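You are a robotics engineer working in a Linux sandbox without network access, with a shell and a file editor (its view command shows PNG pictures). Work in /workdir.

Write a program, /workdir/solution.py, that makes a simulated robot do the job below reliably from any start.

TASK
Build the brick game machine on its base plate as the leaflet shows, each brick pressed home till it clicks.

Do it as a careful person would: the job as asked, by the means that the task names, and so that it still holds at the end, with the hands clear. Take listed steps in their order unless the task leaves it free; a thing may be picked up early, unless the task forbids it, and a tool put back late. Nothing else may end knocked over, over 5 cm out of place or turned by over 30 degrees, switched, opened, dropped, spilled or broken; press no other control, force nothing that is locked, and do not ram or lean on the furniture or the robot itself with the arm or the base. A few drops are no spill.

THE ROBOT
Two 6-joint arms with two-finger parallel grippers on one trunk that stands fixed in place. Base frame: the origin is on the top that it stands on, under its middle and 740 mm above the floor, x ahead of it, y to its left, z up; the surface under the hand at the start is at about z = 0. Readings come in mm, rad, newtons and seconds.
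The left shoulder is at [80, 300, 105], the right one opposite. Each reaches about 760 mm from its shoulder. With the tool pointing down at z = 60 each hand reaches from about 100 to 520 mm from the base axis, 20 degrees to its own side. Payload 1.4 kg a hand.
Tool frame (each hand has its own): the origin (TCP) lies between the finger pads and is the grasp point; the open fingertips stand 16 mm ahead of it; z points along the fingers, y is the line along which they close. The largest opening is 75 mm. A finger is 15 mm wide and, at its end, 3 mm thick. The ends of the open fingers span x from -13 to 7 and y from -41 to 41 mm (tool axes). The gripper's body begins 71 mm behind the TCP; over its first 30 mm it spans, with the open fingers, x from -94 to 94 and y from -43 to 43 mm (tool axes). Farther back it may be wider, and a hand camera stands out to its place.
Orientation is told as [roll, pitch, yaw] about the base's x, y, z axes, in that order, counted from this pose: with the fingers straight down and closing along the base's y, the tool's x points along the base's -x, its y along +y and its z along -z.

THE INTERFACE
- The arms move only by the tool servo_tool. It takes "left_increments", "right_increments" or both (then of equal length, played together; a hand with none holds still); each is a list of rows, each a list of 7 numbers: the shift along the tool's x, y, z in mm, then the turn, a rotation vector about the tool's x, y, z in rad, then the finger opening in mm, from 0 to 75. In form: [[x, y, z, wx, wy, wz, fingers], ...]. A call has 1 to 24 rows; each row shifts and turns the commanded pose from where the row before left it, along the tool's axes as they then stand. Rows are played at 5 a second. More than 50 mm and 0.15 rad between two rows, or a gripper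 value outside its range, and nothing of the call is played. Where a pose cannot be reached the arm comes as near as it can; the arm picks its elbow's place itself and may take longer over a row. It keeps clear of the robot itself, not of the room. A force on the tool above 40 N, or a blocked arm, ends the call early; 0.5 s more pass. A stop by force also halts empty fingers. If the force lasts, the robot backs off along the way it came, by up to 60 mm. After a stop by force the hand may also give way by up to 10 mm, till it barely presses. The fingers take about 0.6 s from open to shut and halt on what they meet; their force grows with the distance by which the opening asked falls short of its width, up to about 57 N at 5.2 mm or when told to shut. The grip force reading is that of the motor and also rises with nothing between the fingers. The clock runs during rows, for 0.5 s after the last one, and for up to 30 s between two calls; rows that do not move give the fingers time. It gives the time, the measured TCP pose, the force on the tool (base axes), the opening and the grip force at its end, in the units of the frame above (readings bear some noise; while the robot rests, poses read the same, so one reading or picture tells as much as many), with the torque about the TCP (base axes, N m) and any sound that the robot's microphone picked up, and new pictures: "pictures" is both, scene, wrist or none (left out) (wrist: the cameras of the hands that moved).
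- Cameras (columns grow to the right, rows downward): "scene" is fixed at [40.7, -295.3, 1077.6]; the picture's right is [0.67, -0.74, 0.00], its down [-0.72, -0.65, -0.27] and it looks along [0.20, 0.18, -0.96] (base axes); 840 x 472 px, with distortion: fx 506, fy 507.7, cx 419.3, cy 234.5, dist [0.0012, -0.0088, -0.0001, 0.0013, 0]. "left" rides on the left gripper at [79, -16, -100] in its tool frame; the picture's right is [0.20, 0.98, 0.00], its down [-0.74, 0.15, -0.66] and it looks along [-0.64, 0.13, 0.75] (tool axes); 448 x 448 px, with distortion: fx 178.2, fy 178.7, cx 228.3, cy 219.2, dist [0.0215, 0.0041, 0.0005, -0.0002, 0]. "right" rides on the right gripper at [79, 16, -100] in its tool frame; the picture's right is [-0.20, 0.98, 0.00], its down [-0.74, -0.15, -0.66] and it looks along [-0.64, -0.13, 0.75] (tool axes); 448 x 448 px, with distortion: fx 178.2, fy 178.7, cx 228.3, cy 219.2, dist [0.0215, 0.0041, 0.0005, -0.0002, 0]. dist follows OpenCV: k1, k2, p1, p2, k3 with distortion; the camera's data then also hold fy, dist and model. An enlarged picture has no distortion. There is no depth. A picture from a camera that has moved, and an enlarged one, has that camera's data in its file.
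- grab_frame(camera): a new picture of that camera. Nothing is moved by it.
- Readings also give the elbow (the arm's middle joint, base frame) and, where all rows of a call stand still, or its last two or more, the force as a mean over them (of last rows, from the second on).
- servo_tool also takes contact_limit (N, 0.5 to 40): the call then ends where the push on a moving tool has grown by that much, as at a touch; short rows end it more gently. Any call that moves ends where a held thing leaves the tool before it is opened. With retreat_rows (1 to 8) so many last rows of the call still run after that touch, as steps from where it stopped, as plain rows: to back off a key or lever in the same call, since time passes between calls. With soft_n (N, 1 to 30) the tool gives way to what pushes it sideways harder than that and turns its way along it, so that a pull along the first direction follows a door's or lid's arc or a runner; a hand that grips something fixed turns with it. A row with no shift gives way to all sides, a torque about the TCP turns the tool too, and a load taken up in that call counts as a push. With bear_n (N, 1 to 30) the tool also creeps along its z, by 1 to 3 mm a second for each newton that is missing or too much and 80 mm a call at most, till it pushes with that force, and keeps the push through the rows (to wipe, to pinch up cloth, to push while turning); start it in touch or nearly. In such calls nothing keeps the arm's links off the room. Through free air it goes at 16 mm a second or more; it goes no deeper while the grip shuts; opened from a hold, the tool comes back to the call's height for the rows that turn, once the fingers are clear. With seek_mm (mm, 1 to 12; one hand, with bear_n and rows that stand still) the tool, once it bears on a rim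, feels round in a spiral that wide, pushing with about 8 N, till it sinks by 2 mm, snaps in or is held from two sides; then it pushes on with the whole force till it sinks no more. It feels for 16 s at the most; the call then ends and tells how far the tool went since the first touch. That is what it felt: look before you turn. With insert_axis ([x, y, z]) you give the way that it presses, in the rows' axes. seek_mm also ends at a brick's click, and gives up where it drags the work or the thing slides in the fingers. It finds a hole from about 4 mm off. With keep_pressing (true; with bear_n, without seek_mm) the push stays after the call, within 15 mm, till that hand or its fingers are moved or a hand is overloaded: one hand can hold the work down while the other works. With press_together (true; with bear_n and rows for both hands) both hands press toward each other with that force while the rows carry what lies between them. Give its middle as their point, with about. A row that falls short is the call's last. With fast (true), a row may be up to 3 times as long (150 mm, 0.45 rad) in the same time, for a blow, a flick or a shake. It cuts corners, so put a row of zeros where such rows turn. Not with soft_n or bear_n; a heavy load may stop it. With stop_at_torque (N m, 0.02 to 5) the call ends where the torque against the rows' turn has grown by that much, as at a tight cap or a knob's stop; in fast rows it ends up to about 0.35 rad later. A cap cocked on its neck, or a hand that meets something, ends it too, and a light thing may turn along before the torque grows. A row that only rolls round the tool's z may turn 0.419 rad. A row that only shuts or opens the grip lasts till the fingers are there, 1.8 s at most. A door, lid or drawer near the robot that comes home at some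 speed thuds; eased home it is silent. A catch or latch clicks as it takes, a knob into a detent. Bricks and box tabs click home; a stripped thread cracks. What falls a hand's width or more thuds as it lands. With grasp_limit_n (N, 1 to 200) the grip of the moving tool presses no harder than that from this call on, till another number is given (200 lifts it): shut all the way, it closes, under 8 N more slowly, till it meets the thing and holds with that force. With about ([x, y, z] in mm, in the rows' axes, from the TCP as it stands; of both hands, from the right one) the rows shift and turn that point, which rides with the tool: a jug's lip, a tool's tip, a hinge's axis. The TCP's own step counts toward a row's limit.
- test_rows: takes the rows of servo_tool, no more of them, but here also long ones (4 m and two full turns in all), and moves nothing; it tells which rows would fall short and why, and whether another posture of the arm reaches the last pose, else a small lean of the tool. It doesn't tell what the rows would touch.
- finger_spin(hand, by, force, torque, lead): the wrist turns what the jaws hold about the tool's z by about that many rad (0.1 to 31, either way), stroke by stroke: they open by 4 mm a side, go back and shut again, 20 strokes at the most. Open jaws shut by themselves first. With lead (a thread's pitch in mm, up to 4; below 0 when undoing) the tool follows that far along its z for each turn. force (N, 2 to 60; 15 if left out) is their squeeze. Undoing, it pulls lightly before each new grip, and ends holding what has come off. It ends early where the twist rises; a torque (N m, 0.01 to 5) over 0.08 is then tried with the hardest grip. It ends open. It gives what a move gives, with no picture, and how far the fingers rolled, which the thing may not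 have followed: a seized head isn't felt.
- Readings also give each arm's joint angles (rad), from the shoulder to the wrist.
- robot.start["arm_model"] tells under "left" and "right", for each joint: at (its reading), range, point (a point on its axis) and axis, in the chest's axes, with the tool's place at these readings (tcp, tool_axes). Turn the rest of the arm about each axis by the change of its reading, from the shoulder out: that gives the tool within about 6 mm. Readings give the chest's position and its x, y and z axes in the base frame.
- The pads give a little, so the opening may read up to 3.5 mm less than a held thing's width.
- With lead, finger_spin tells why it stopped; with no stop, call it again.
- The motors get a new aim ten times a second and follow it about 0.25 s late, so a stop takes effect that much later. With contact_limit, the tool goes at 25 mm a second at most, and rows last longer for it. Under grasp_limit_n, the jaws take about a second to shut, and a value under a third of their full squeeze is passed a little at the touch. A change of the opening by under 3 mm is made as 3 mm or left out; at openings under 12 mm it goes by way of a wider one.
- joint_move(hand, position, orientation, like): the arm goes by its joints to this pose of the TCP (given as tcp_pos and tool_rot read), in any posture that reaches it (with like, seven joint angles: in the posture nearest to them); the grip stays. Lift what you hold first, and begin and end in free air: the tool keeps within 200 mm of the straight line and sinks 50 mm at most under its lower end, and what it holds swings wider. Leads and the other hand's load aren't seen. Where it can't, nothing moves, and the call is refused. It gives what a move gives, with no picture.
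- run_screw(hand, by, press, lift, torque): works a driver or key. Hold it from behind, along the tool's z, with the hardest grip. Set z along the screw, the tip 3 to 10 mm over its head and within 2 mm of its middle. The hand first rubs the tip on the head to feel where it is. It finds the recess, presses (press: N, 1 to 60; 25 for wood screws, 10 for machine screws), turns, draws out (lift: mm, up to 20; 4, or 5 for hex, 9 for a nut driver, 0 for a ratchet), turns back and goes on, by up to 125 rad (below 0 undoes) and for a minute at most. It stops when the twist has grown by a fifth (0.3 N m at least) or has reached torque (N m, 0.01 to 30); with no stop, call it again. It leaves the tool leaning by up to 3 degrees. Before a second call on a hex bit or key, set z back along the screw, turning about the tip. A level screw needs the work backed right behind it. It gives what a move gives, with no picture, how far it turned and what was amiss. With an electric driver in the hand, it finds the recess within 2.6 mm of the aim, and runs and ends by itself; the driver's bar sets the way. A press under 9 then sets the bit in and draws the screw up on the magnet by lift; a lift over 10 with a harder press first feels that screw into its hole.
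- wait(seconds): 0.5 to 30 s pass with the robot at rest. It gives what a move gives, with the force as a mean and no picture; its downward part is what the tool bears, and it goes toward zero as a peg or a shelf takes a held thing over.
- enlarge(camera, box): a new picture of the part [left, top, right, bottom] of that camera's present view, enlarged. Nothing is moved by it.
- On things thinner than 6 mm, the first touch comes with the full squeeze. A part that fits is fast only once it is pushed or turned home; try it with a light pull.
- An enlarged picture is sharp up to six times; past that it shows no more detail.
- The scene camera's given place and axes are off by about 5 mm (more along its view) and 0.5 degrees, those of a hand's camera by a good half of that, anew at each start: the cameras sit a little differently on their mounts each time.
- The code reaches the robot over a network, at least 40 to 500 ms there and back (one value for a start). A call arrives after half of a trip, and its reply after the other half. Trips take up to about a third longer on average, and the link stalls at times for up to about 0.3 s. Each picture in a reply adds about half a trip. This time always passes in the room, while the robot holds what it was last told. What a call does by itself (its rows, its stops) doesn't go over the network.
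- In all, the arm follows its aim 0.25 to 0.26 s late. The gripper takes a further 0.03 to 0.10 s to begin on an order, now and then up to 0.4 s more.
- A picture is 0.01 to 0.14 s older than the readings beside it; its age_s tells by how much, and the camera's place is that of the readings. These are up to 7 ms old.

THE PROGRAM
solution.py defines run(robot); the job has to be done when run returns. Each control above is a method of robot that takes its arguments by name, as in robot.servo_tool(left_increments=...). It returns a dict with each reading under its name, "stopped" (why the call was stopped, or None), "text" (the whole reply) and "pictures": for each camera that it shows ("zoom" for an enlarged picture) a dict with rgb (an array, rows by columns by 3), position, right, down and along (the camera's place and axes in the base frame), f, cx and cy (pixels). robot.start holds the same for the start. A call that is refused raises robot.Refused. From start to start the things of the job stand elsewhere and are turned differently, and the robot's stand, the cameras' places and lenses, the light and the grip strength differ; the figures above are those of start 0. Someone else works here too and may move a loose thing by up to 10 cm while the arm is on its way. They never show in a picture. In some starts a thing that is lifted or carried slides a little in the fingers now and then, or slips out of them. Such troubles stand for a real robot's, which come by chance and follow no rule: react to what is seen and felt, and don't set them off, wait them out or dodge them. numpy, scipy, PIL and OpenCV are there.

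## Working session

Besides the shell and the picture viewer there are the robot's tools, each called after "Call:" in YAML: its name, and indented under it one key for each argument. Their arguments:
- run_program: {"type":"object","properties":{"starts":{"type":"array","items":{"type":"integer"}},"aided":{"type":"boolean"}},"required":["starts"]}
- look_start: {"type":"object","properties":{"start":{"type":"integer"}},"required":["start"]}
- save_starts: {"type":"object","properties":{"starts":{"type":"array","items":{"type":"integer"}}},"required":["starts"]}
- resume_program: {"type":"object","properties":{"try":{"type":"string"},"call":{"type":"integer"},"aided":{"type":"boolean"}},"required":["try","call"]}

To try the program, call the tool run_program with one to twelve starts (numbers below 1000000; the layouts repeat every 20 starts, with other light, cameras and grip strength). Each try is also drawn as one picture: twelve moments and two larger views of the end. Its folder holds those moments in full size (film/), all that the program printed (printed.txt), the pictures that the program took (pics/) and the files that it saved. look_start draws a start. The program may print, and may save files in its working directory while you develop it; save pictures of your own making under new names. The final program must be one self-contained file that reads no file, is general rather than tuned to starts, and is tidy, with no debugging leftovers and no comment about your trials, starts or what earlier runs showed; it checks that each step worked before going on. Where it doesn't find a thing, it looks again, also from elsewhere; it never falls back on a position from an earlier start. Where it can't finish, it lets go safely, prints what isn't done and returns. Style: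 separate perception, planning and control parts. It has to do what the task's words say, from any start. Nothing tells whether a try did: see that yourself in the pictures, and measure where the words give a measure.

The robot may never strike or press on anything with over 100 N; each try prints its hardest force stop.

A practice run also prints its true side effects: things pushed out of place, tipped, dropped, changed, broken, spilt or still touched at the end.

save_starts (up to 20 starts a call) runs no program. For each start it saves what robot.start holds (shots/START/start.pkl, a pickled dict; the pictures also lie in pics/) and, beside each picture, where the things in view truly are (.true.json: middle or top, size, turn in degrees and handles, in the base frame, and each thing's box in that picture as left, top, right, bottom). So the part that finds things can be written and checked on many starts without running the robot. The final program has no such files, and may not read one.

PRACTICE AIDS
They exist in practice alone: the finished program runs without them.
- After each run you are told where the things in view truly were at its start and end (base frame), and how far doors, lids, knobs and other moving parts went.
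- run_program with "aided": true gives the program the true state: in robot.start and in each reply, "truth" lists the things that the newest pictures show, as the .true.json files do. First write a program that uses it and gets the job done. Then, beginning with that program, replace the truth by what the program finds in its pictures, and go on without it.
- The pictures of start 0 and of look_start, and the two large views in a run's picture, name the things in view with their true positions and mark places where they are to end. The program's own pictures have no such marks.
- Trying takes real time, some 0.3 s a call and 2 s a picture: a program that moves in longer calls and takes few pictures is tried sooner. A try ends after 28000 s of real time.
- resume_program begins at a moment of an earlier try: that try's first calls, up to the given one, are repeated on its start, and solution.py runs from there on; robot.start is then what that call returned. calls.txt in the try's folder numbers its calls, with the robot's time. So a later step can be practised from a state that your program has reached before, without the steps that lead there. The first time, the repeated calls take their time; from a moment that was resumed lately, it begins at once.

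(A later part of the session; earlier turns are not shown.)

```bash
cd /workdir && cat src/33_world.py src/35_find.py src/36_calibrate.py
```

```text
# =============================================================================
# What is known of the table
# =============================================================================

def block(frame, low, high):
    """A box as its middle's pose and its half sizes."""
    low, high = np.array(low, float), np.array(high, float)
    return frame @ shift((low + high) / 2), (high - low) / 2


def solids(blocks):
    return [Solid(box(-half, half)).moved(frame) for frame, half in blocks]


@dataclass
class Rest:
    """A way to lie on a level top."""
    frame: np.ndarray  # with the thing's centre at the origin
    height: float      # of the centre
    headings: list     # turns about the vertical in which it looks different
    rarity: float


class Shape:
    """Joined parts: a single piece, or the model as far as it is built."""

    def __init__(self, parts):
        self.parts, self.kind = parts, parts[0].kind
        self.outline = Outline.of_parts(parts)
        self.extremes = np.concatenate([apply(part.frame, part.kind.extremes) for part in parts])
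        self.extremes = self.extremes[ConvexHull(self.extremes).vertices]
        self.centre = (self.extremes.min(0) + self.extremes.max(0)) / 2
        self.screens = [Solid(part.kind.extremes).moved(part.frame) for part in parts[-6:]]
        self.blocks, self.lumps = [], []
        stud = np.r_[ring(10) * STUD_RADIUS, ring(10) * STUD_RADIUS + STUD_HEIGHT * Z]
        for part in parts:
            corners, studs, radius = part.kind.solid.corners, part.kind.studs, STUD_RADIUS * (X + Y)
            self.blocks += [block(part.frame, corners.min(0), corners.max(0)),
                            block(part.frame, studs.min(0) - radius, studs.max(0) + radius + STUD_HEIGHT * Z)]
            self.lumps += [apply(part.frame, lump) for lump in (corners, *(studs[:, None] + stud))]
        self.rests = [self._rest(ORIGIN, self.kind.symmetry if len(parts) == 1 else 1, 0)]
        if self.kind is not BASE_PLATE:
            self.rests.append(self._rest(np.pi * X, self.kind.symmetry, 0.12))
        self.all_rests = list(self.rests)
        if self.kind.height == BRICK_HEIGHT:
            sides = [self._rest(np.pi / 2 * side, 1, 0.04) for side in (X, Y, -X, -Y, 1.5 * X)]
            self.rests += sides[:{1: 5, 2: 2}.get(self.kind.symmetry, 1)]
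            self.all_rests += sides[:4]

    def _rest(self, tipping, symmetry, rarity):
        frame = turn(tipping) @ shift(-self.centre)
        headings = np.linspace(0, 2 * np.pi / symmetry, {1: 28, 2: 14, 4: 12}.get(symmetry, 1), endpoint=False)
        return Rest(frame, -apply(frame, self.extremes)[:, 2].min(), headings, rarity)


@functools.cache
def piece_shape(kind):
    return Shape([Part(kind, pose())])


def lookalikes(kind):
    """The shapes of all pieces that have this kind's colour."""
    return [piece_shape(other) for other in KIT if other.colour == kind.colour]


@functools.cache
def model_shape(count):
    return Shape(LEAFLET[:count])


@dataclass(eq=False)
class Thing:
    shape: Shape
    frame: np.ndarray
    score: float = 0.0

    @property
    def kind(self):
        return self.shape.kind

    @property
    def centre(self):
        return apply(self.frame, self.shape.centre)

    @property
    def extremes(self):
        return apply(self.frame, self.shape.extremes)

    @property
    def footprint(self):
        return cv2.convexHull(np.float32(self.extremes[:, :2]))

    @property
    def blocks(self):
        return [(self.frame @ frame, half) for frame, half in self.shape.blocks]

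    def coincides(self, other, reach):
        """Whether the two are likely one and the same, or cannot both be there."""
        overlap, _ = cv2.intersectConvexConvex(self.footprint, other.footprint)
        if overlap > 0.4 * min(cv2.contourArea(self.footprint), cv2.contourArea(other.footprint)):
            return True
        return self.kind.look == other.kind.look and norm((self.centre - other.centre)[:2]) < reach


@dataclass
class Board:
    """The board that the work lies on; its sides run along the table's."""
    low: np.ndarray
    high: np.ndarray

    def inside(self, points):
        """How far within its edges the points lie."""
        return np.minimum(points[..., :2] - self.low, self.high - points[..., :2]).min(-1)

    def height(self, points):
        return BOARD_HEIGHT * (self.inside(points) > 0)

    def before_leaflet(self, point):
        """Below 0 for a point where the leaflet stands."""
        return max(self.high[0] + 25 - point[0], abs(point[1] - (self.low[1] + self.high[1]) / 2) - 330)

    def supports(self, point):
        """Height and lean of what may bear a piece near this point: board, table or the board's edge."""
        depths = np.r_[point[:2] - self.low, self.high - point[:2]]
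        options = [(BOARD_HEIGHT, ORIGIN)] * int(depths.min() > -15) + [(0.0, ORIGIN)] * int(depths.min() < 10)
        for depth, axis in zip(depths, (-Y, X, Y, -X)):
            if depth < 15 and depths.min() > -45:
                options += [(0.6 * BOARD_HEIGHT, axis * angle) for angle in (0.2, 0.38)]
        return options


@dataclass
class World:
    board: Board = None
    model: Thing = None
    pieces: list = field(default_factory=list)

    @property
    def things(self):
        return self.pieces + [self.model] * (self.model is not None)

    def renew(self, pieces):
        """Newly seen pieces take the place of those known there."""
        self.pieces = [old for old in self.pieces if not any(new.coincides(old, 35) for new in pieces)] + pieces


# =============================================================================
# Perception: finding the board and the things on the table
# =============================================================================

def chroma(picture):
    """Logarithms of brightness, of red over green and of blue over green."""
    red, green, blue = np.log(picture.smooth + 8).transpose(2, 0, 1)
    return green, red - green, blue - green


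def morph(mask, operation, width):
    if width > 25:
        small = cv2.resize(np.float32(mask), None, fx=0.5, fy=0.5, interpolation=cv2.INTER_AREA) > 0.4
        return cv2.resize(np.float32(morph(small, operation, width / 2)), mask.shape[::-1]) > 0.5
    disc = cv2.getStructuringElement(cv2.MORPH_ELLIPSE, (max(3, int(width) | 1),) * 2)
    return cv2.morphologyEx(mask.astype(np.uint8), operation, disc) > 0


def colour_masks(picture, hidden, scale):
    """Where each colour shows. Neutral pieces stand out from table and board by their shade or their studs."""
    light, red, blue = chroma(picture)
    tint = red + 0.52 * blue - 0.045
    tint -= np.median(np.append(tint[np.abs(tint) < 0.14], 0))
    yellow = (blue < -0.62) & (red < 0.75)
    rosy = (tint > 0.13) & ~morph(yellow, cv2.MORPH_DILATE, 2 * scale)
    purple = morph(morph(rosy & (blue > 0.45 * red), cv2.MORPH_OPEN, 3), cv2.MORPH_DILATE, 30 * scale)
    purple &= rosy & ((red < 0.75) | (blue > 0.45 * red))
    masks = {"purple": purple, "red": rosy & ~purple, "teal": (tint < -0.13) & (red < 0.05), "yellow": yellow}
    masks = {colour: morph(morph(mask, cv2.MORPH_OPEN, 3), cv2.MORPH_CLOSE, 6 * scale) for colour, mask in masks.items()}
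    vivid = np.any(list(masks.values()), 0)
    rough = cv2.morphologyEx(light, cv2.MORPH_GRADIENT, np.ones((max(3, int(2 * scale)),) * 2)) > 0.16
    bright = light > np.percentile(light, 50)
    dimness = np.median(light[bright]) - light
    cool = red - blue < np.percentile((red - blue)[bright], 85) - 0.22
    free = ~morph(vivid, cv2.MORPH_DILATE, 4 * scale) & ~hidden
    for colour, shade in (("black", dimness > 1.05), ("white", False), ("grey", cool & (dimness > 0.2))):
        solid = morph(morph((rough | shade) & free, cv2.MORPH_CLOSE, 12 * scale), cv2.MORPH_OPEN, 8 * scale)
        masks[colour] = morph(solid, cv2.MORPH_ERODE, 2 * scale) & ~vivid
    masks["grey"] = morph(morph(masks["grey"], cv2.MORPH_CLOSE, 20 * scale), cv2.MORPH_OPEN, 14 * scale)
    return masks


def find_board(pictures, cell=3.0):
    """The place of the board's rectangle where the colour turns warmest across its edges."""
    corner = np.array([0.0, -900.0])
    grid = np.moveaxis(np.mgrid[0:700 / cell, 0:1800 / cell], 0, -1) * cell + corner
    grid = np.dstack([grid, np.full(grid.shape[:2], BOARD_HEIGHT)])
    votes = np.zeros(grid.shape[:2], np.float32)
    for picture in pictures:
        light, red, blue = chroma(picture)
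        plain = (light > np.median(light) - 0.4) & (np.abs(red + 0.52 * blue) < 0.2) & (blue > -0.55)
        pixels = picture.project(apply(inverse(picture.frame), grid))
        weight = np.float32(picture.contains(pixels) & (sample(np.float32(plain), pixels) > 0.5))
        warmth = sample(red - blue, pixels) * weight
        votes += warmth - weight * cv2.blur(warmth, (11, 11)) / (cv2.blur(weight, (11, 11)) + 1e-6)
    shape = np.pad(np.ones(np.round(BOARD_SIZE / cell).astype(int), np.float32), 6)
    match = cv2.matchTemplate(votes, shape - cv2.blur(shape, (11, 11)), cv2.TM_CCORR)
    low = corner + (np.array(np.unravel_index(match.argmax(), match.shape)) + 5.5) * cell
    return Board(low, low + BOARD_SIZE)


class Finder:
    """Finds things in a picture: patches of colour suggest poses, and the edges decide among them."""

    def __init__(self, picture, board, obstacles=()):
        self.picture, self.board, self.to_camera = picture, board, inverse(picture.frame)
        coarse = np.moveaxis(np.mgrid[2:picture.size[1]:4, 2:picture.size[0]:4][::-1], 0, -1)
        ground = apply(self.to_camera, picture.on_level(coarse.reshape(-1, 2), 0))
        screens = picture.screens + [solid.moved(self.to_camera) for solid in obstacles]
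        shadows = [solid.blocks(ground, ORIGIN, 2) for solid in screens]
        self.screens = [solid for solid, shadow in zip(screens, shadows) if shadow.any()]
        hidden = np.any(shadows, 0) | (norm(ground) > 700)
        self.hidden = cv2.resize(np.uint8(hidden).reshape(coarse.shape[:2]), picture.size) > 0
        self.masks = colour_masks(picture, self.hidden, self.scale(picture.on_level(picture.size / 2, BOARD_HEIGHT)))

    def scale(self, point):
        return self.picture.f / np.clip(apply(self.to_camera, point)[2], 60, 600)

    def pixels(self, frame, points):
        return self.picture.project(apply(self.to_camera @ frame, points))

    def silhouette(self, thing, margin=0):
        image = np.zeros(self.hidden.shape, np.uint8)
        for corners in thing.shape.lumps:
            cv2.fillConvexPoly(image, cv2.convexHull(np.int32(self.pixels(thing.frame, corners) * 4)), 1, shift=2)
        return morph(image, cv2.MORPH_DILATE, 2 * margin * self.scale(thing.centre)) if margin else image > 0

    def mask(self, shape):
        return np.any([self.masks[part.kind.colour] for part in shape.parts], 0) & ~self.hidden

    def find(self, shapes, about=None):
        """All things of these shapes, which share their colours; about limits the heading."""
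        left, found = self.mask(shapes[0]), []
        while True:
            count, labels, stats, _ = cv2.connectedComponentsWithStats(np.uint8(morph(left, cv2.MORPH_OPEN, 5)))
            if count == 1:
                return found
            index = 1 + stats[1:, cv2.CC_STAT_AREA].argmax()
            patch = labels == index
            thing = self._identify(shapes, patch, about)
            if thing and self.silhouette(thing).sum() < 0.7 * patch.sum():
                thing = self._identify(shapes, patch & self.silhouette(thing, 5), about) or thing
                thing.score -= 0.15 * self._cut_off(patch)
            if thing is None:
                left &= ~patch
            else:
                found.append(thing)
                left &= ~self.silhouette(thing, 2.5)

    def _cut_off(self, patch):
        return np.pad(self.hidden[1:-1, 1:-1], 1, constant_values=True)[morph(patch, cv2.MORPH_DILATE, 3)].any()

    def _guesses(self, shapes, middle, about):
        """Ways that a thing may rest with its centre at the pixel."""
        for shape in shapes:
            supports = self.board.supports(self.picture.on_level(middle, 15)) if self.board else [(BOARD_HEIGHT, ORIGIN)]
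            for rest, (level, lean) in itertools.product(shape.rests, supports):
                place = shift(self.picture.on_level(middle, level + rest.height)) @ turn(lean)
                for angle in rest.headings if about is None else about + np.arange(-0.7, 0.75, 0.1):
                    yield shape, rest, level, place @ turn(Z * angle) @ rest.frame

    def _ranked(self, shapes, patch, middle, about):
        """The guesses, each slid to where it covers the patch best; the best of each sort comes first."""
        shrink = min(1.0, 28 / np.sqrt(patch.sum()))
        left, top, width, height = cv2.boundingRect(np.uint8(patch))
        border = 30 if self._cut_off(patch) else 7
        origin = np.array([left, top]) * shrink - border
        worth = cv2.warpAffine(np.float32(np.where(patch, 1, self.hidden - 1.0)), np.c_[np.eye(2) * shrink, -origin],
                               (int(width * shrink) + 2 * border, int(height * shrink) + 2 * border))
        best = {}
        for shape, rest, level, frame in self._guesses(shapes, middle, about):
            hull = cv2.convexHull(np.float32(self.pixels(frame, shape.extremes) * shrink))[:, 0]
            size = np.ptp(hull, axis=0).astype(int)[::-1] + 2
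            if (size > worth.shape).any():
                continue
            stencil = cv2.fillConvexPoly(np.zeros(size, np.float32), np.int32((hull - hull.min(0)) * 4), 1, shift=2)
            _, gain, _, at = cv2.minMaxLoc(cv2.matchTemplate(worth, stencil, cv2.TM_CCORR))
            centre = apply(frame, shape.centre)
            slid = self.picture.on_level(middle + (at + origin - hull.min(0)) / shrink, centre[2])
            sort = shape, id(rest), level, rest.headings[-1] > 4 and frame[1, 0] + frame[1, 2] > 0
            if gain > best.get(sort, (0,))[0]:
                best[sort] = gain, shape, rest, level, shift(slid - centre) @ frame
        ranked = sorted(best.values(), key=lambda entry: -entry[0] * (1 - entry[2].rarity))
        return [entry[1:] for entry in ranked[:8] if entry[0] > 0.75 * ranked[0][0]]

    def _identify(self, shapes, patch, about):
        spots = self.picture.on_level(np.argwhere(patch)[:, ::-1], 15)
        areas = apply(self.to_camera, spots)[:, 2] ** 3 / self.picture.f ** 2 / self.picture.frame[2, 3]
        place = areas @ spots / areas.sum()
        if not 110 < areas.sum() < 60000 or place[0] < 0 or self.board and self.board.before_leaflet(place) < 0:
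            return None
        things = []
        for shape, rest, level, frame in self._ranked(shapes, patch, self.pixels(pose(), place), about):
            tilt = 0.05 if self.board is None else 0.12 if 0 < level < BOARD_HEIGHT else 0.012
            covariance = spread([3, 3, 2 if self.board else 12], [tilt, tilt, 0.1], shape.centre, frame[:3, :3].T)
            fit = Fitter(self.picture, shape.outline, self.screens).fit(self.to_camera @ frame, covariance, 2)
            thing = Thing(shape, self.picture.frame @ fit.frame)
            inside, around = self.silhouette(thing), self.silhouette(thing, 5)
            overlap = (inside & patch).sum() / max(1, ((inside | patch & around) & ~self.hidden).sum())
            in_view = self.picture.contains(self.pixels(thing.frame, shape.extremes)).mean()
            in_view *= 1 - (around & self.hidden).sum() / max(1, around.sum())
            off_rest = norm((thing.frame - frame)[2] @ np.c_[np.eye(4, 3) * 0.5 / (tilt + 0.05), [*shape.centre / 5, 1 / 5]])
            studs = 0.15 * (fit.rim_score - 0.7) * (rest.rarity == 0)
            thing.score = (overlap + fit.score) / 2 + studs - rest.rarity - 0.04 * off_rest ** 2 * bool(self.board)
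            thing.notes = overlap, fit.score, fit.rim_score, in_view, level
            if overlap > 0.45 and fit.score > 0.3 and self._shade_suits(shape.kind.colour, inside, around):
                things.append((thing, 1 - in_view))
        thing, unseen = max(things, key=lambda entry: entry[0].score - 0.1 * entry[1], default=(None, 0))
        if thing:
            thing.score -= unseen * (0.3 if thing.kind is BASE_PLATE else 0.7)
        return thing

    def _shade_suits(self, colour, inside, around):
        light = self.picture.smooth[..., 1]
        return colour != "white" or np.percentile(light[inside], 75) > 0.75 * np.median(light[around & ~inside])


# =============================================================================
# Perception: calibration from the fingertips and from things seen in several views
# =============================================================================

def mount_from_fingertips(view):
    """The camera's true pose on the tool, and how well the fingertips were matched."""
    mount = view.calibration.mount
    fit = Fitter(view.picture(), Outline.of_fingertips(view.opening)).fit(
        inverse(mount), spread([3, 3, 7], 0.004, TIP * Z, mount[:3, :3]))
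    return inverse(fit.frame), fit.score


class Sighting:
    """A thing in one view. It is kept in the camera's axes, so it follows a new calibration."""

    def __init__(self, view, thing):
        self.view, self.shape, self.score = view, thing.shape, thing.score
        self.seen = inverse(view.camera) @ thing.frame

    @property
    def thing(self):
        return Thing(self.shape, self.view.camera @ self.seen, self.score)


def group_sightings(sightings, reach):
    """The sightings of each thing, the best one first."""
    groups = []
    for sighting in sorted(sightings, key=lambda sighting: -sighting.score):
        thing = sighting.thing
        match = min(groups, key=lambda group: norm(group[0].thing.centre - thing.centre), default=None)
        if match and match[0].thing.coincides(thing, reach) and all(s.view is not sighting.view for s in match):
            match.append(sighting)
        else:
            groups.append([sighting])
    return groups


def calibrate(calibrations, plate_sightings, groups=()):
    """Sets joint offsets and camera mounts so that all views agree on a level base plate and on the pieces' tops."""
    plate = plate_sightings[0].thing.frame
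    plate = pose(rot(Z * heading(plate)), [*plate[:2, 3], BOARD_HEIGHT])
    quarters = [turn(Z * np.pi / 2 * np.round((heading(plate) - heading(s.thing.frame)) * 2 / np.pi))
                for s in plate_sightings]
    groups = [group for group in groups if len(group) > 1]
    views = {s.view for s in itertools.chain(plate_sightings, *groups)}

    def adopt(values):
        for calibration, own in zip(calibrations, values[3:].reshape(-1, 12)):
            calibration.adjust(own)
        return twisted(plate, np.array([values[0], values[1], 0, 0, 0, values[2] / 100]))

    def misfit(values):
        level = adopt(values)
        cameras = {view: view.camera for view in views}
        errors = [twist_between(level, cameras[s.view] @ s.seen @ quarter) / np.repeat([0.7, 0.004], 3)
                  for s, quarter in zip(plate_sightings, quarters)]
        for group in groups:
            tops = np.array([apply(cameras[s.view] @ s.seen, s.shape.kind.height * Z) for s in group])
            rays = unit(tops - [cameras[s.view][:3, 3] for s in group])
            weights = (np.eye(3) - 0.8 * rays[:, None] * rays[..., None]).reshape(-1, 3) / 1.2
            weighted = np.einsum("ij,ij->i", weights, np.repeat(tops, 3, 0))
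            errors.append(weights @ np.linalg.solve(weights.T @ weights, weights.T @ weighted) - weighted)
        return np.concatenate([*errors, values[3:]])

    values = least_squares(misfit, np.zeros(3 + 12 * len(calibrations)), method="lm", max_nfev=90).x
    return adopt(least_squares(misfit, values, loss="cauchy", f_scale=2.5, max_nfev=12).x)
```

```bash
cd /workdir && cat src/15_arm_model.py; cat tmp/xlib.py tmp/x.py mk.sh tmp/sm.py tmp/lg.sh tmp/lp.sh tmp/sub.py tmp/show.py
```

```text
# =============================================================================
# Models of the arms and grippers
# =============================================================================

HANDS = {"left": 1, "right": -1}
MOVING_JOINTS = [0, 1, 3, 4, 5, 6]
JOINT_STIFFNESS = np.array([80, 80, 80, 10, 10, 10]) * 1e3
TOOL_DOWN = np.diag([-1.0, 1.0, -1.0])
FULL_OPENING = 75.0
TIP = 16.0
FINGER_SECTIONS = [(TIP, -5.5, 2.4), (-7.0, -23.3, 6.8), (-42.0, -58.0, 23.0), (-52.0, -95.0, 28.0)]


class Chain:
    """Kinematics of one arm: a turning base, three pitch joints, a sideways wrist joint and a roll."""

    def __init__(self, model, chest, side):
        at = np.array(model["at"])[MOVING_JOINTS]
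        base, shoulder, elbow, wrist, hinge, roll = np.array(model["point"])[MOVING_JOINTS] + chest
        hinge_axis = unit(np.array(model["axis"][MOVING_JOINTS[4]]))
        crossing = hinge + hinge_axis * ((roll - hinge) @ hinge_axis)
        self.mirror = -side
        self.limits = np.array(model["range"])[MOVING_JOINTS]
        self.base = np.r_[base[:2], shoulder[2]]
        self.shoulder = norm(shoulder - self.base)
        self.upper_arm, self.forearm, self.wrist = norm(elbow - shoulder), norm(wrist - elbow), norm(crossing - wrist)
        self.crook = np.arccos((wrist - elbow)[2] / self.forearm) - at[1] - at[2]
        self.tool = np.array(model["tool_axes"]) @ (np.array(model["tcp"]) + chest - crossing)

    def skeleton(self, q):
        """A point on each joint's axis, the axes, and the tool's pose."""
        facing = rot(Z * self.mirror * q[0])
        ahead, across = facing[:, 0], facing[:, 1]
        points = [self.base, self.base + ahead * self.shoulder]
        for length, angle in ((self.upper_arm, q[1]), (self.forearm, q[1] + q[2] + self.crook),
                              (self.wrist, q[1] + q[2] + q[3])):
            points.append(points[-1] + length * (ahead * np.sin(angle) + Z * np.cos(angle)))
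        wrist = facing @ rot(Y * (q[1] + q[2] + q[3]))
        tool = wrist @ rot(X * self.mirror * (q[4] - np.pi / 2)) @ rot(Z * self.mirror * q[5])
        axes = [Z * self.mirror, across, across, across, wrist[:, 0] * self.mirror, tool[:, 2] * self.mirror]
        return np.array(points + points[-1:]), np.array(axes), pose(tool, points[-1] + tool @ self.tool)

    def forward(self, q):
        return self.skeleton(q)[2]

    def jacobian(self, q, point=ORIGIN):
        """How a point of the tool frame moves and turns with the joints, in base axes."""
        points, axes, tool = self.skeleton(q)
        return np.c_[np.cross(axes, apply(tool, point) - points), axes].T

    def solve(self, tool):
        """Joint angles for a tool pose with the elbow up, or None if it is too far or too near."""
        x, y, z = apply(tool, -self.tool) - self.base
        bearing = np.arctan2(y, x)
        local = rot(-Z * bearing) @ tool[:3, :3]
        sideways = np.arcsin(np.clip(-local[1, 2], -1, 1))
        pitch = np.arctan2(local[0, 2], local[2, 2]) % (2 * np.pi)
        roll = heading(rot(-X * sideways) @ rot(-Y * pitch) @ local)
        out = np.hypot(x, y) - self.shoulder - self.wrist * np.sin(pitch)
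        up = z - self.wrist * np.cos(pitch)
        cosine = (out ** 2 + up ** 2 - self.upper_arm ** 2 - self.forearm ** 2) / (2 * self.upper_arm * self.forearm)
        if abs(cosine) > 1:
            return None
        bend = np.arccos(cosine)
        lean = np.arctan2(out, up) - np.arctan2(self.forearm * np.sin(bend), self.upper_arm + self.forearm * cosine)
        elbow = bend - self.crook
        return np.array([self.mirror * bearing, lean, elbow, pitch - lean - elbow,
                         np.pi / 2 + self.mirror * sideways, self.mirror * roll])

    def slack(self, q):
        """Angle left to the nearest joint limit; a nearly straight elbow counts as one."""
        if q is None:
            return -1.0
        return min((q - self.limits[:, 0]).min(), (self.limits[:, 1] - q).min(), q[2] + self.crook - 0.3)


def tool_pose(position, yaw=0.0, pitch=0.0, roll=0.0):
    return pose(rot(Z * yaw) @ rot(Y * pitch) @ rot(X * roll) @ TOOL_DOWN, position)


def finger_solids(opening, sections=3):
    """Both fingers in the tool frame, section by section from the tips."""
    return [Solid([(x, side * (opening / 2 + y), z) for z, back, thickness in FINGER_SECTIONS[k:k + 2]
                   for x in (back, 6.5) for y in (0, thickness)])
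            for k in range(sections) for side in (-1, 1)]


class Calibration:
    """Where tool and hand camera truly are, given the motors' angles and the way each last pushed."""

    GEAR_PLAY = np.array([2.4, 0.8, 0.6, 2.0, 1.7, 1.2]) * 1e-3
    SAG_PER_MM = np.array([0, 8, 10, 0, 0, 0]) * 1e-3 / 300
    USUAL_ERROR = np.array([4.5, 5.0, 3.0, 0.025, 0.04, 0.045])
    HAND_CENTRE = np.array([-44.0, 0, -130.0])

    def __init__(self, chain, mount):
        self.chain = chain
        middle = chain.solve(tool_pose(chain.base + [290, 0, -25]))
        self._usual_offsets = np.linalg.solve(chain.jacobian(middle), np.diag(self.USUAL_ERROR))
        self.set_mount(mount)

    def set_mount(self, mount):
        self._measured_mount = mount
        self.adjust(np.zeros(12))

    def adjust(self, values):
        """Takes the tool's error amid the workspace, then a turn and a shift of the camera, in usual sizes."""
        self.offsets = self._usual_offsets @ values[:6]
        self.mount = (shift(TIP * Z + values[9:] * 0.7) @ turn(values[6:9] * 0.004) @ shift(-TIP * Z)
                      @ self._measured_mount)

    def deviation(self, q):
        return self.offsets - self.SAG_PER_MM * self.chain.jacobian(q, self.HAND_CENTRE)[2]

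    def tool(self, q, push=0.0):
        return self.chain.forward(q + self.deviation(q) - self.GEAR_PLAY * push)

    def solve(self, tool):
        q = self.chain.solve(tool)
        return None if q is None else q - self.deviation(q)

import pickle,time,traceback,builtins
np.set_printoptions(precision=2,suppress=True,linewidth=220)
LOGF=open('dev.txt','w');REC=dict(pulses=[],views=[],fits=[]);NOW=dict(t=0,call=0,pic=0)
def log(*a): builtins.print(f"[{NOW['t']:.0f} c{NOW['call']} v{len(REC['views'])-1}]",*a,file=LOGF,flush=True)
def print(*a):
    log('PRINT',*a)
    if not str(a[0]).startswith(('Step','Not done: the','Setback')): builtins.print(f"{NOW['t']:.0f}",*a)
class Spy:
    def __init__(s,r):
        s.r=r;s.start=dict(r.start)
        if RESUME: s.start['pictures']=pickle.load(open(f'/workdir/runs/{RESUME[0]}/rec.pkl','rb'))['start']['pictures']
        s.Refused=r.Refused
    def __getattr__(s,n):
        def f(**k):
            if NOW['t']>LIMIT: raise KeyboardInterrupt
            x=getattr(s.r,n)(**k);NOW['call']+=1;NOW['t']=x.get('t',NOW['t'])
            if x.get('heard'): log('HEARD',x['heard'],'|',[f.name for f in traceback.extract_stack() if f.name not in ('_','f','play')][-2:])
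            elif 'heard' in x['text']: log('LOSTSOUND',n,x['text'][-200:])
            if x.get('stopped'): log('STOPPED',x['stopped'],[l for l in x['text'].split('\n') if not l.startswith(('left','right','chest','t:'))])
            return x
        return f
def wrapm(owner,name):
    def deco(w):
        old=getattr(owner,name) if owner else globals()[name]
        def f(*a,**k): return w(old,*a,**k)
        setattr(owner,name,f) if owner else globals().__setitem__(name,f)
    return deco
DEG=np.array([1,1,1,57.3,57.3,57.3])
def desc(t): return f"{t.kind.name} {t.centre.round()} y{np.degrees(heading(t.frame)):.0f} t{np.degrees(np.arccos(np.clip(t.frame[2,2],-1,1))):.0f} s{t.score:.2f}"
@wrapm(Arm,'take')
def _(o,a,area):
    v=o(a,area);d=dict(v.data);d['rgb']=cv2.imencode('.jpg',d['rgb'],[cv2.IMWRITE_JPEG_QUALITY,97,cv2.IMWRITE_JPEG_SAMPLING_FACTOR,cv2.IMWRITE_JPEG_SAMPLING_FACTOR_444])[1]
    w=JOB[0].world
    REC['views'].append(dict(data=d,hand=a.hand,q=v.q,camera=v.camera,mount=a.calibration.mount,opening=v.opening,board=w.board and w.board.low,model=w.model and (w.model.frame.copy(),len(w.model.shape.parts))));return v
@wrapm(Arm,'nudge')
def _(o,a,e,J):
    q=a.q.copy();K=(a.bands.copy(),a.stiction.copy());aims=[];p=a.play
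    a.play=lambda A,*r:(aims.append(np.array(A)),p(A,*r))
    try:o(a,e,J)
    finally:del a.play
    REC['pulses'].append((a.hand,q,aims[0]-q,a.q-q,K,e))
@wrapm(None,'refit')
def _(o,p,t,c,f=()):
    r=o(p,t,c,f);REC['fits'].append((len(REC['views'])-1,t.kind.name,len(t.shape.parts),t.frame.copy(),c,r.frame.copy(),r.score,[x.extremes for x in f]));return r
@wrapm(None,'pieces_in')
def _(o,v,*a):
    r=o(v,*a)
    if JOB[0].world.pieces:log('  found',[desc(t) for t in r if t.score>.4])
    return r
@wrapm(None,'mount_from_fingertips')
def _(o,v):
    r=o(v);log('mount',round(r[1],2));return r
@wrapm(Job,'prepare')
def _(o,j):
    r=o(j);log('board',j.world.board.low,'offsets',[a.calibration.offsets*1e3 for a in j.arms])
    for t in j.world.things:log('  ',desc(t))
    return r
@wrapm(None,'pick_up')
def _(o,s,m):
    log(f'PICK #{len(s.world.model.shape.parts)}',desc(m.piece),m.arm.hand,f'cost {m.cost:.1f} facing {m.grasp.facing} pitch {m.grasp.pitch:.2f} studs {m.grasp.on_studs}',None if m.spot is None else m.spot[:3,3].round());snap()
    o(s,m);log('  held',m.arm.opening,f'{m.arm.held.score:.2f}',twist_between(inverse(m.grasp.tool),m.arm.held.frame)*DEG)
@wrapm(None,'close_in')
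def _(o,a,p,g):
    n=len(REC['pulses']);o(a,p,g);log('  grasp err',twist_between(p.frame@g.tool,a.tool)*DEG,'pulses',len(REC['pulses'])-n,f"s{REC['fits'][-1][6]:.2f}")
@wrapm(Seating,'observe')
def _(o,s,*a):
    o(s,*a);log('    ',[f.name for f in traceback.extract_stack() if f.name not in ('_','f','clicks')][-1][:5],getattr(s.arm,'asked',0),'miss',s.miss*DEG,f'{s.arm.held.score:.2f} {s.model.score:.2f}','F',s.arm.force,'W',s.seat[:3,3].round(1),(s.model.frame[2,:2]*57).round(1),f'd{norm(s.ranging.sights[-1])-s.ranging.distance:.1f}');s.arm.asked=0
@wrapm(Seating,'run')
def _(o,s):
    r=o(s);log('SEATED',s.part.kind.name,'click',r);return r
@wrapm(None,'press_with_fingertips')
def _(o,s,p):
    n=len(s.sounds);o(s,p);log('FINGERTIP',p.part.kind.name,p.top.round(),'click' in s.sounds[n:])
@wrapm(Arm,'press')
def _(o,a,p,f,*t):
    o(a,p,f,*t);a.asked=f
    if not a.held: log('     tip',f,'F',a.force,apply(inverse(JOB[0].world.model.frame)@a.tool,p).round(1))
@wrapm(Seating,'let_go')
def _(o,s):
    s.observe();o(s)
    if DEVLOOK: s.arm.look(s.model.extremes)
@wrapm(Job,'prepare')
def _(o,j):
    if RESUME is None: return o(j)
    R=pickle.load(open(f'/workdir/runs/{RESUME[0]}/rec.pkl','rb'));restore(j,R['snaps'][RESUME[1]]);NOW['call']=RESUME[1];return True
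for _n in ('look_around','search_table','find_model'):
    @wrapm(Station,_n)
    def _(o,*a,_n=_n):
        log(_n);return o(*a)
JOB=[];SNAPS={}
@wrapm(Job,'__init__')
def _(o,j,r): o(j,r);JOB.append(j)
def snap():
    j=JOB[0];w=j.world
    SNAPS[NOW['call']]=pickle.loads(pickle.dumps(dict(arms=[dict(aim=a.aim,push=a.push,bands=a.bands,stiction=a.stiction,fingers=a.fingers,given_mount=a.given_mount,mount=a.calibration.mount,offsets=a.calibration.offsets,q=a.q) for a in j.arms],board=w.board.low,model=(w.model.frame,j.built),pieces=[(p.kind.name,p.frame) for p in w.pieces])))
def restore(j,S):
    for a,d in zip(j.arms,S['arms']):
        d=dict(d);a.calibration.mount=d.pop('mount');a.calibration.offsets=d.pop('offsets');a.__dict__.update(d)
    w=j.world;w.board=Board(S['board'],S['board']+BOARD_SIZE);w.model=Thing(model_shape(S['model'][1]),S['model'][0]);K={k.name:k for k in KIT}
    w.pieces=[Thing(piece_shape(K[n]),f,.8) for n,f in S['pieces']]
@wrapm(None,'run')
def _(o,robot):
    try: o(Spy(robot))
    except KeyboardInterrupt: print('LIMIT')
    except Exception: print(traceback.format_exc()[-900:])
    finally:
        builtins.print('built',JOB[0].built,'t',round(NOW['t']),'cpu',round(time.process_time()));REC['snaps']=SNAPS;REC['start']=robot.start;pickle.dump(REC,open('rec.pkl','wb'))
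LIMIT=2200;RESUME=None;DEVLOOK=False
cat src/[0-8]*.py tmp/xlib.py tmp/x.py > solution.py
import sys,glob,re
# compact story of each try: #part L/R (>relay) number=looks while landing, p=press look, C=click, X=pop, F=fingertip
SH={'does not lie':'lie','fell short':'short','lost from sight':'sight','fingers closed':'closed','not where it was':'moved','was not found':'nofind','cannot be seated':'noseat','askew':'askew','no click':'noclick','held thing left':'DROP','force on the tool':'FORCE'}
for f in sorted(sum((glob.glob(f'/workdir/runs/{a}*/dev.txt') for a in sys.argv[1:]),[])):
    o=f.split('/')[-2][:3]+'_'+f.split('start')[-1][:-8]+':'
    for l in open(f):
        if not l.startswith('['):continue
        t=l.split()[0][1:]
        if 'PICK' in l: o+=' '+re.search(r'#\d+',l)[0][1:]+('L' if ' left ' in l else 'R')+('' if l.strip().endswith('None') else '>')
        elif 'HEARD' in l: o+=l.split('HEARD ')[1].split('|')[0].strip().replace('click','C').replace('pop','X').replace(', ','')
        elif 'LOSTSOUND' in l:o+='?!'
        elif ' land ' in l and 'miss' in l:o+='~'
        elif ' push ' in l and 'miss' in l:o+='p'
        elif 'FINGERTIP' in l:o+='F' if 'True' in l else 'f!'
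        elif 'PRINT' in l and 'Step' not in l and 'is not built' not in l:o+='{'+next((v for k,v in SH.items() if k in l),l.split('PRINT ')[1].strip().replace('Setback: ','').replace('the ','')[:30])+'}'
        elif l.strip().endswith(('look_around','search_table','find_model')):o+='('+l.split()[-1][:4]+')'
    o=re.sub('~+',lambda m:str(len(m[0])),o)
    o=re.sub(r' (\d+[LR])\dp{0,2}Cp(?= |$)',' .',o);o=re.sub(r'\. (?=\.)','.',o)
    o=re.sub(r'(.{6,}?)\1{2,}',lambda m:f'{m[1]}x{len(m[0])//len(m[1])}',o)
    print(o,'T',t)
# lg.sh RUN_START PART : log lines of that part
f=$(ls -d runs/${1%_*}*_start${1#*_} | tail -1)/dev.txt
awk -v p="#$2 " '/PICK/{on=index($0,p)>0} on' $f | sed -e 's/  */ /g' -e 's/\[ /[/g' -e 's/ miss//' | cut -c1-${3:-150}
# lp.sh RUN_START PART : pick line + last landing look + pushes
sh tmp/lg.sh $1 $2 400 | awk '/ land /{l=$0;next} /found|grasp err|appro|PRINT Step/{next} {if(l!=""){print l;l=""} print}' | sed -e 's/^\[[0-9]* //' -e 's/ W \[[^]]*\]//' -e 's/ d-\?[0-9.]*$//' -e "s/ | \['/ /;s/', '/ /;s/'\]//" -e 's/PICK #[0-9]* [a-z0-9 ]*/PICK /' | cut -c1-${3:-110}
def sub(f,*ps):
    s=open(f).read()
    for a,b in zip(ps[::2],ps[1::2]):
        if isinstance(a,tuple):
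            i=s.index(a[0]);j=s.index(a[1],i) if a[1] else len(s);s=s[:i]+b+s[j:]
        else:
            assert a in s,a;s=s.replace(a,b)
    open(f,'w').write(s)
exec(open('/workdir/tmp/dev.py').read())
KN={k.name:k for k in KIT}
def rec(r): return pickle.load(open(glob.glob(f'/workdir/runs/*{r}/rec.pkl')[-1] if '_' in r else sorted(glob.glob(f'/workdir/runs/*_start{r}/rec.pkl'))[-1],'rb'))
def picture(v):
    d=dict(v['data']);d['rgb']=cv2.imdecode(d['rgb'],1)
    return Picture(d,v['camera'],[s.moved(inverse(v['mount'])) for s in finger_solids(v['opening'])])
def shape_of(f): return piece_shape(KN[f[1]]) if f[1] in KN else model_shape(f[2])
if __name__=='__main__':
    ims=[];k=1.5 if len(sys.argv)<4 else 1 if len(sys.argv)<6 else .7
    for a in sys.argv[1:]:
        r,i=a.split(':');R=rec(r);raw=i.endswith('r');i=int(i.rstrip('r'));p=picture(R['views'][i]);I=inverse(p.frame)
        F={f[1]:f for f in sorted(R['fits'],key=lambda f:f[6]) if f[0]==i and not raw}
        ims.append(draw(p,[(shape_of(f).outline,I@f[5],p.screens+[Solid(x).moved(I) for x in f[7]],(0,255,0) if f[1] in KN else (0,0,255)) for f in F.values()],k))
    sheet(ims,min(3 if k>.9 else 4,len(ims)))
```

```bash
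cd /workdir && ls runs | tail -14; ls runs/027_start203 | head; for s in 203 207 200 217; do echo == $s; grep -n -m2 -B4 "fell short" runs/027*_start$s/dev.txt | cut -c1-220; done
```

```text
026_start108
026_start109
027_start200
027_start201
027_start202
027_start203
027_start205
027_start206
027_start207
027_start208
027_start209
027_start211
027_start213
027_start217
calls.txt
dev.txt
film
film.png
pics
printed.txt
rec.pkl
solution.py
== 203
365-[1287 c1074 v299] SEATED yellow 2x4 brick click True
366-[1287 c1074 v299] PRINT Step 10: the yellow 2x4 brick is on
367-[1287 c1074 v299] PICK #16 purple 1x4 brick [ 256. -372.   21.] y70 t0 s0.90 right cost 4.7 facing 3 pitch -0.45 studs False None
368-[1290 c1076 v300]   found ['purple 1x4 brick [ 255. -373.   21.] y70 t1 s0.92']
369:[1293 c1079 v300] PRINT Setback: the right arm fell short of its aim
370-[1298 c1083 v300] PICK #16 purple 1x4 brick [ 255. -373.   21.] y70 t1 s0.90 right cost 5.8 facing 3 pitch -0.45 studs False None
371-[1300 c1085 v301]   found ['purple 1x4 brick [ 255. -374.   21.] y70 t1 s0.92']
372:[1302 c1087 v301] PRINT Setback: the right arm fell short of its aim
== 207
346-[1272 c1004 v283]      run 0 miss [ 0.07  0.09  0.07 -0.02  0.34  0.01] 0.78 0.65 F [ 0.9 -1.4 -0.2] W [388.9  86.9 111.7] [ 0.  -0.5] d0.0
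347-[1279 c1009 v283] SEATED yellow 2x4 brick click True
348-[1279 c1009 v283] PRINT Step 10: the yellow 2x4 brick is on
349-[1279 c1009 v283] PICK #16 purple 1x4 brick [ 120. -149.   11.] y85 t0 s0.96 left cost 4.0 facing 1 pitch -0.30 studs False None
350:[1288 c1012 v283] PRINT Setback: the left arm fell short of its aim
351-[1288 c1012 v283] PICK #16 purple 1x4 brick [ 120. -149.   11.] y85 t0 s0.96 left cost 5.0 facing 1 pitch -0.30 studs False None
352:[1290 c1014 v283] PRINT Setback: the left arm fell short of its aim
== 200
38-[317 c148 v58] SEATED purple 2x4 brick click True
39-[317 c148 v58] PRINT Step 2: the purple 2x4 brick is on
40-[317 c148 v58] PICK #2 purple 2x4 brick [206. 164.  17.] y90 t25 s0.90 right cost 2.9 facing 1 pitch -0.15 studs False None
41-[322 c150 v59]   found ['purple 2x4 brick [208. 167.  20.] y90 t24 s0.90']
42:[331 c156 v59] PRINT Setback: the right arm fell short of its aim
== 217
263-[953 c821 v257]   found ['purple 1x4 brick [284. -43.  17.] y-101 t90 s0.74']
264-[965 c824 v258]   found ['purple 1x4 brick [287. -42.  16.] y79 t91 s0.86', 'white 1x2 plate [188. -85.   8.] y87 t1 s0.79']
265-[965 c824 v258] PRINT Setback: the white 1x2 plate does not lie as it was seen before
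266-[965 c824 v258] PICK #12 white 1x2 plate [188. -85.   8.] y87 t1 s0.79 right cost 5.6 facing 3 pitch -0.15 studs True None
267:[972 c826 v258] PRINT Setback: the right arm fell short of its aim
```

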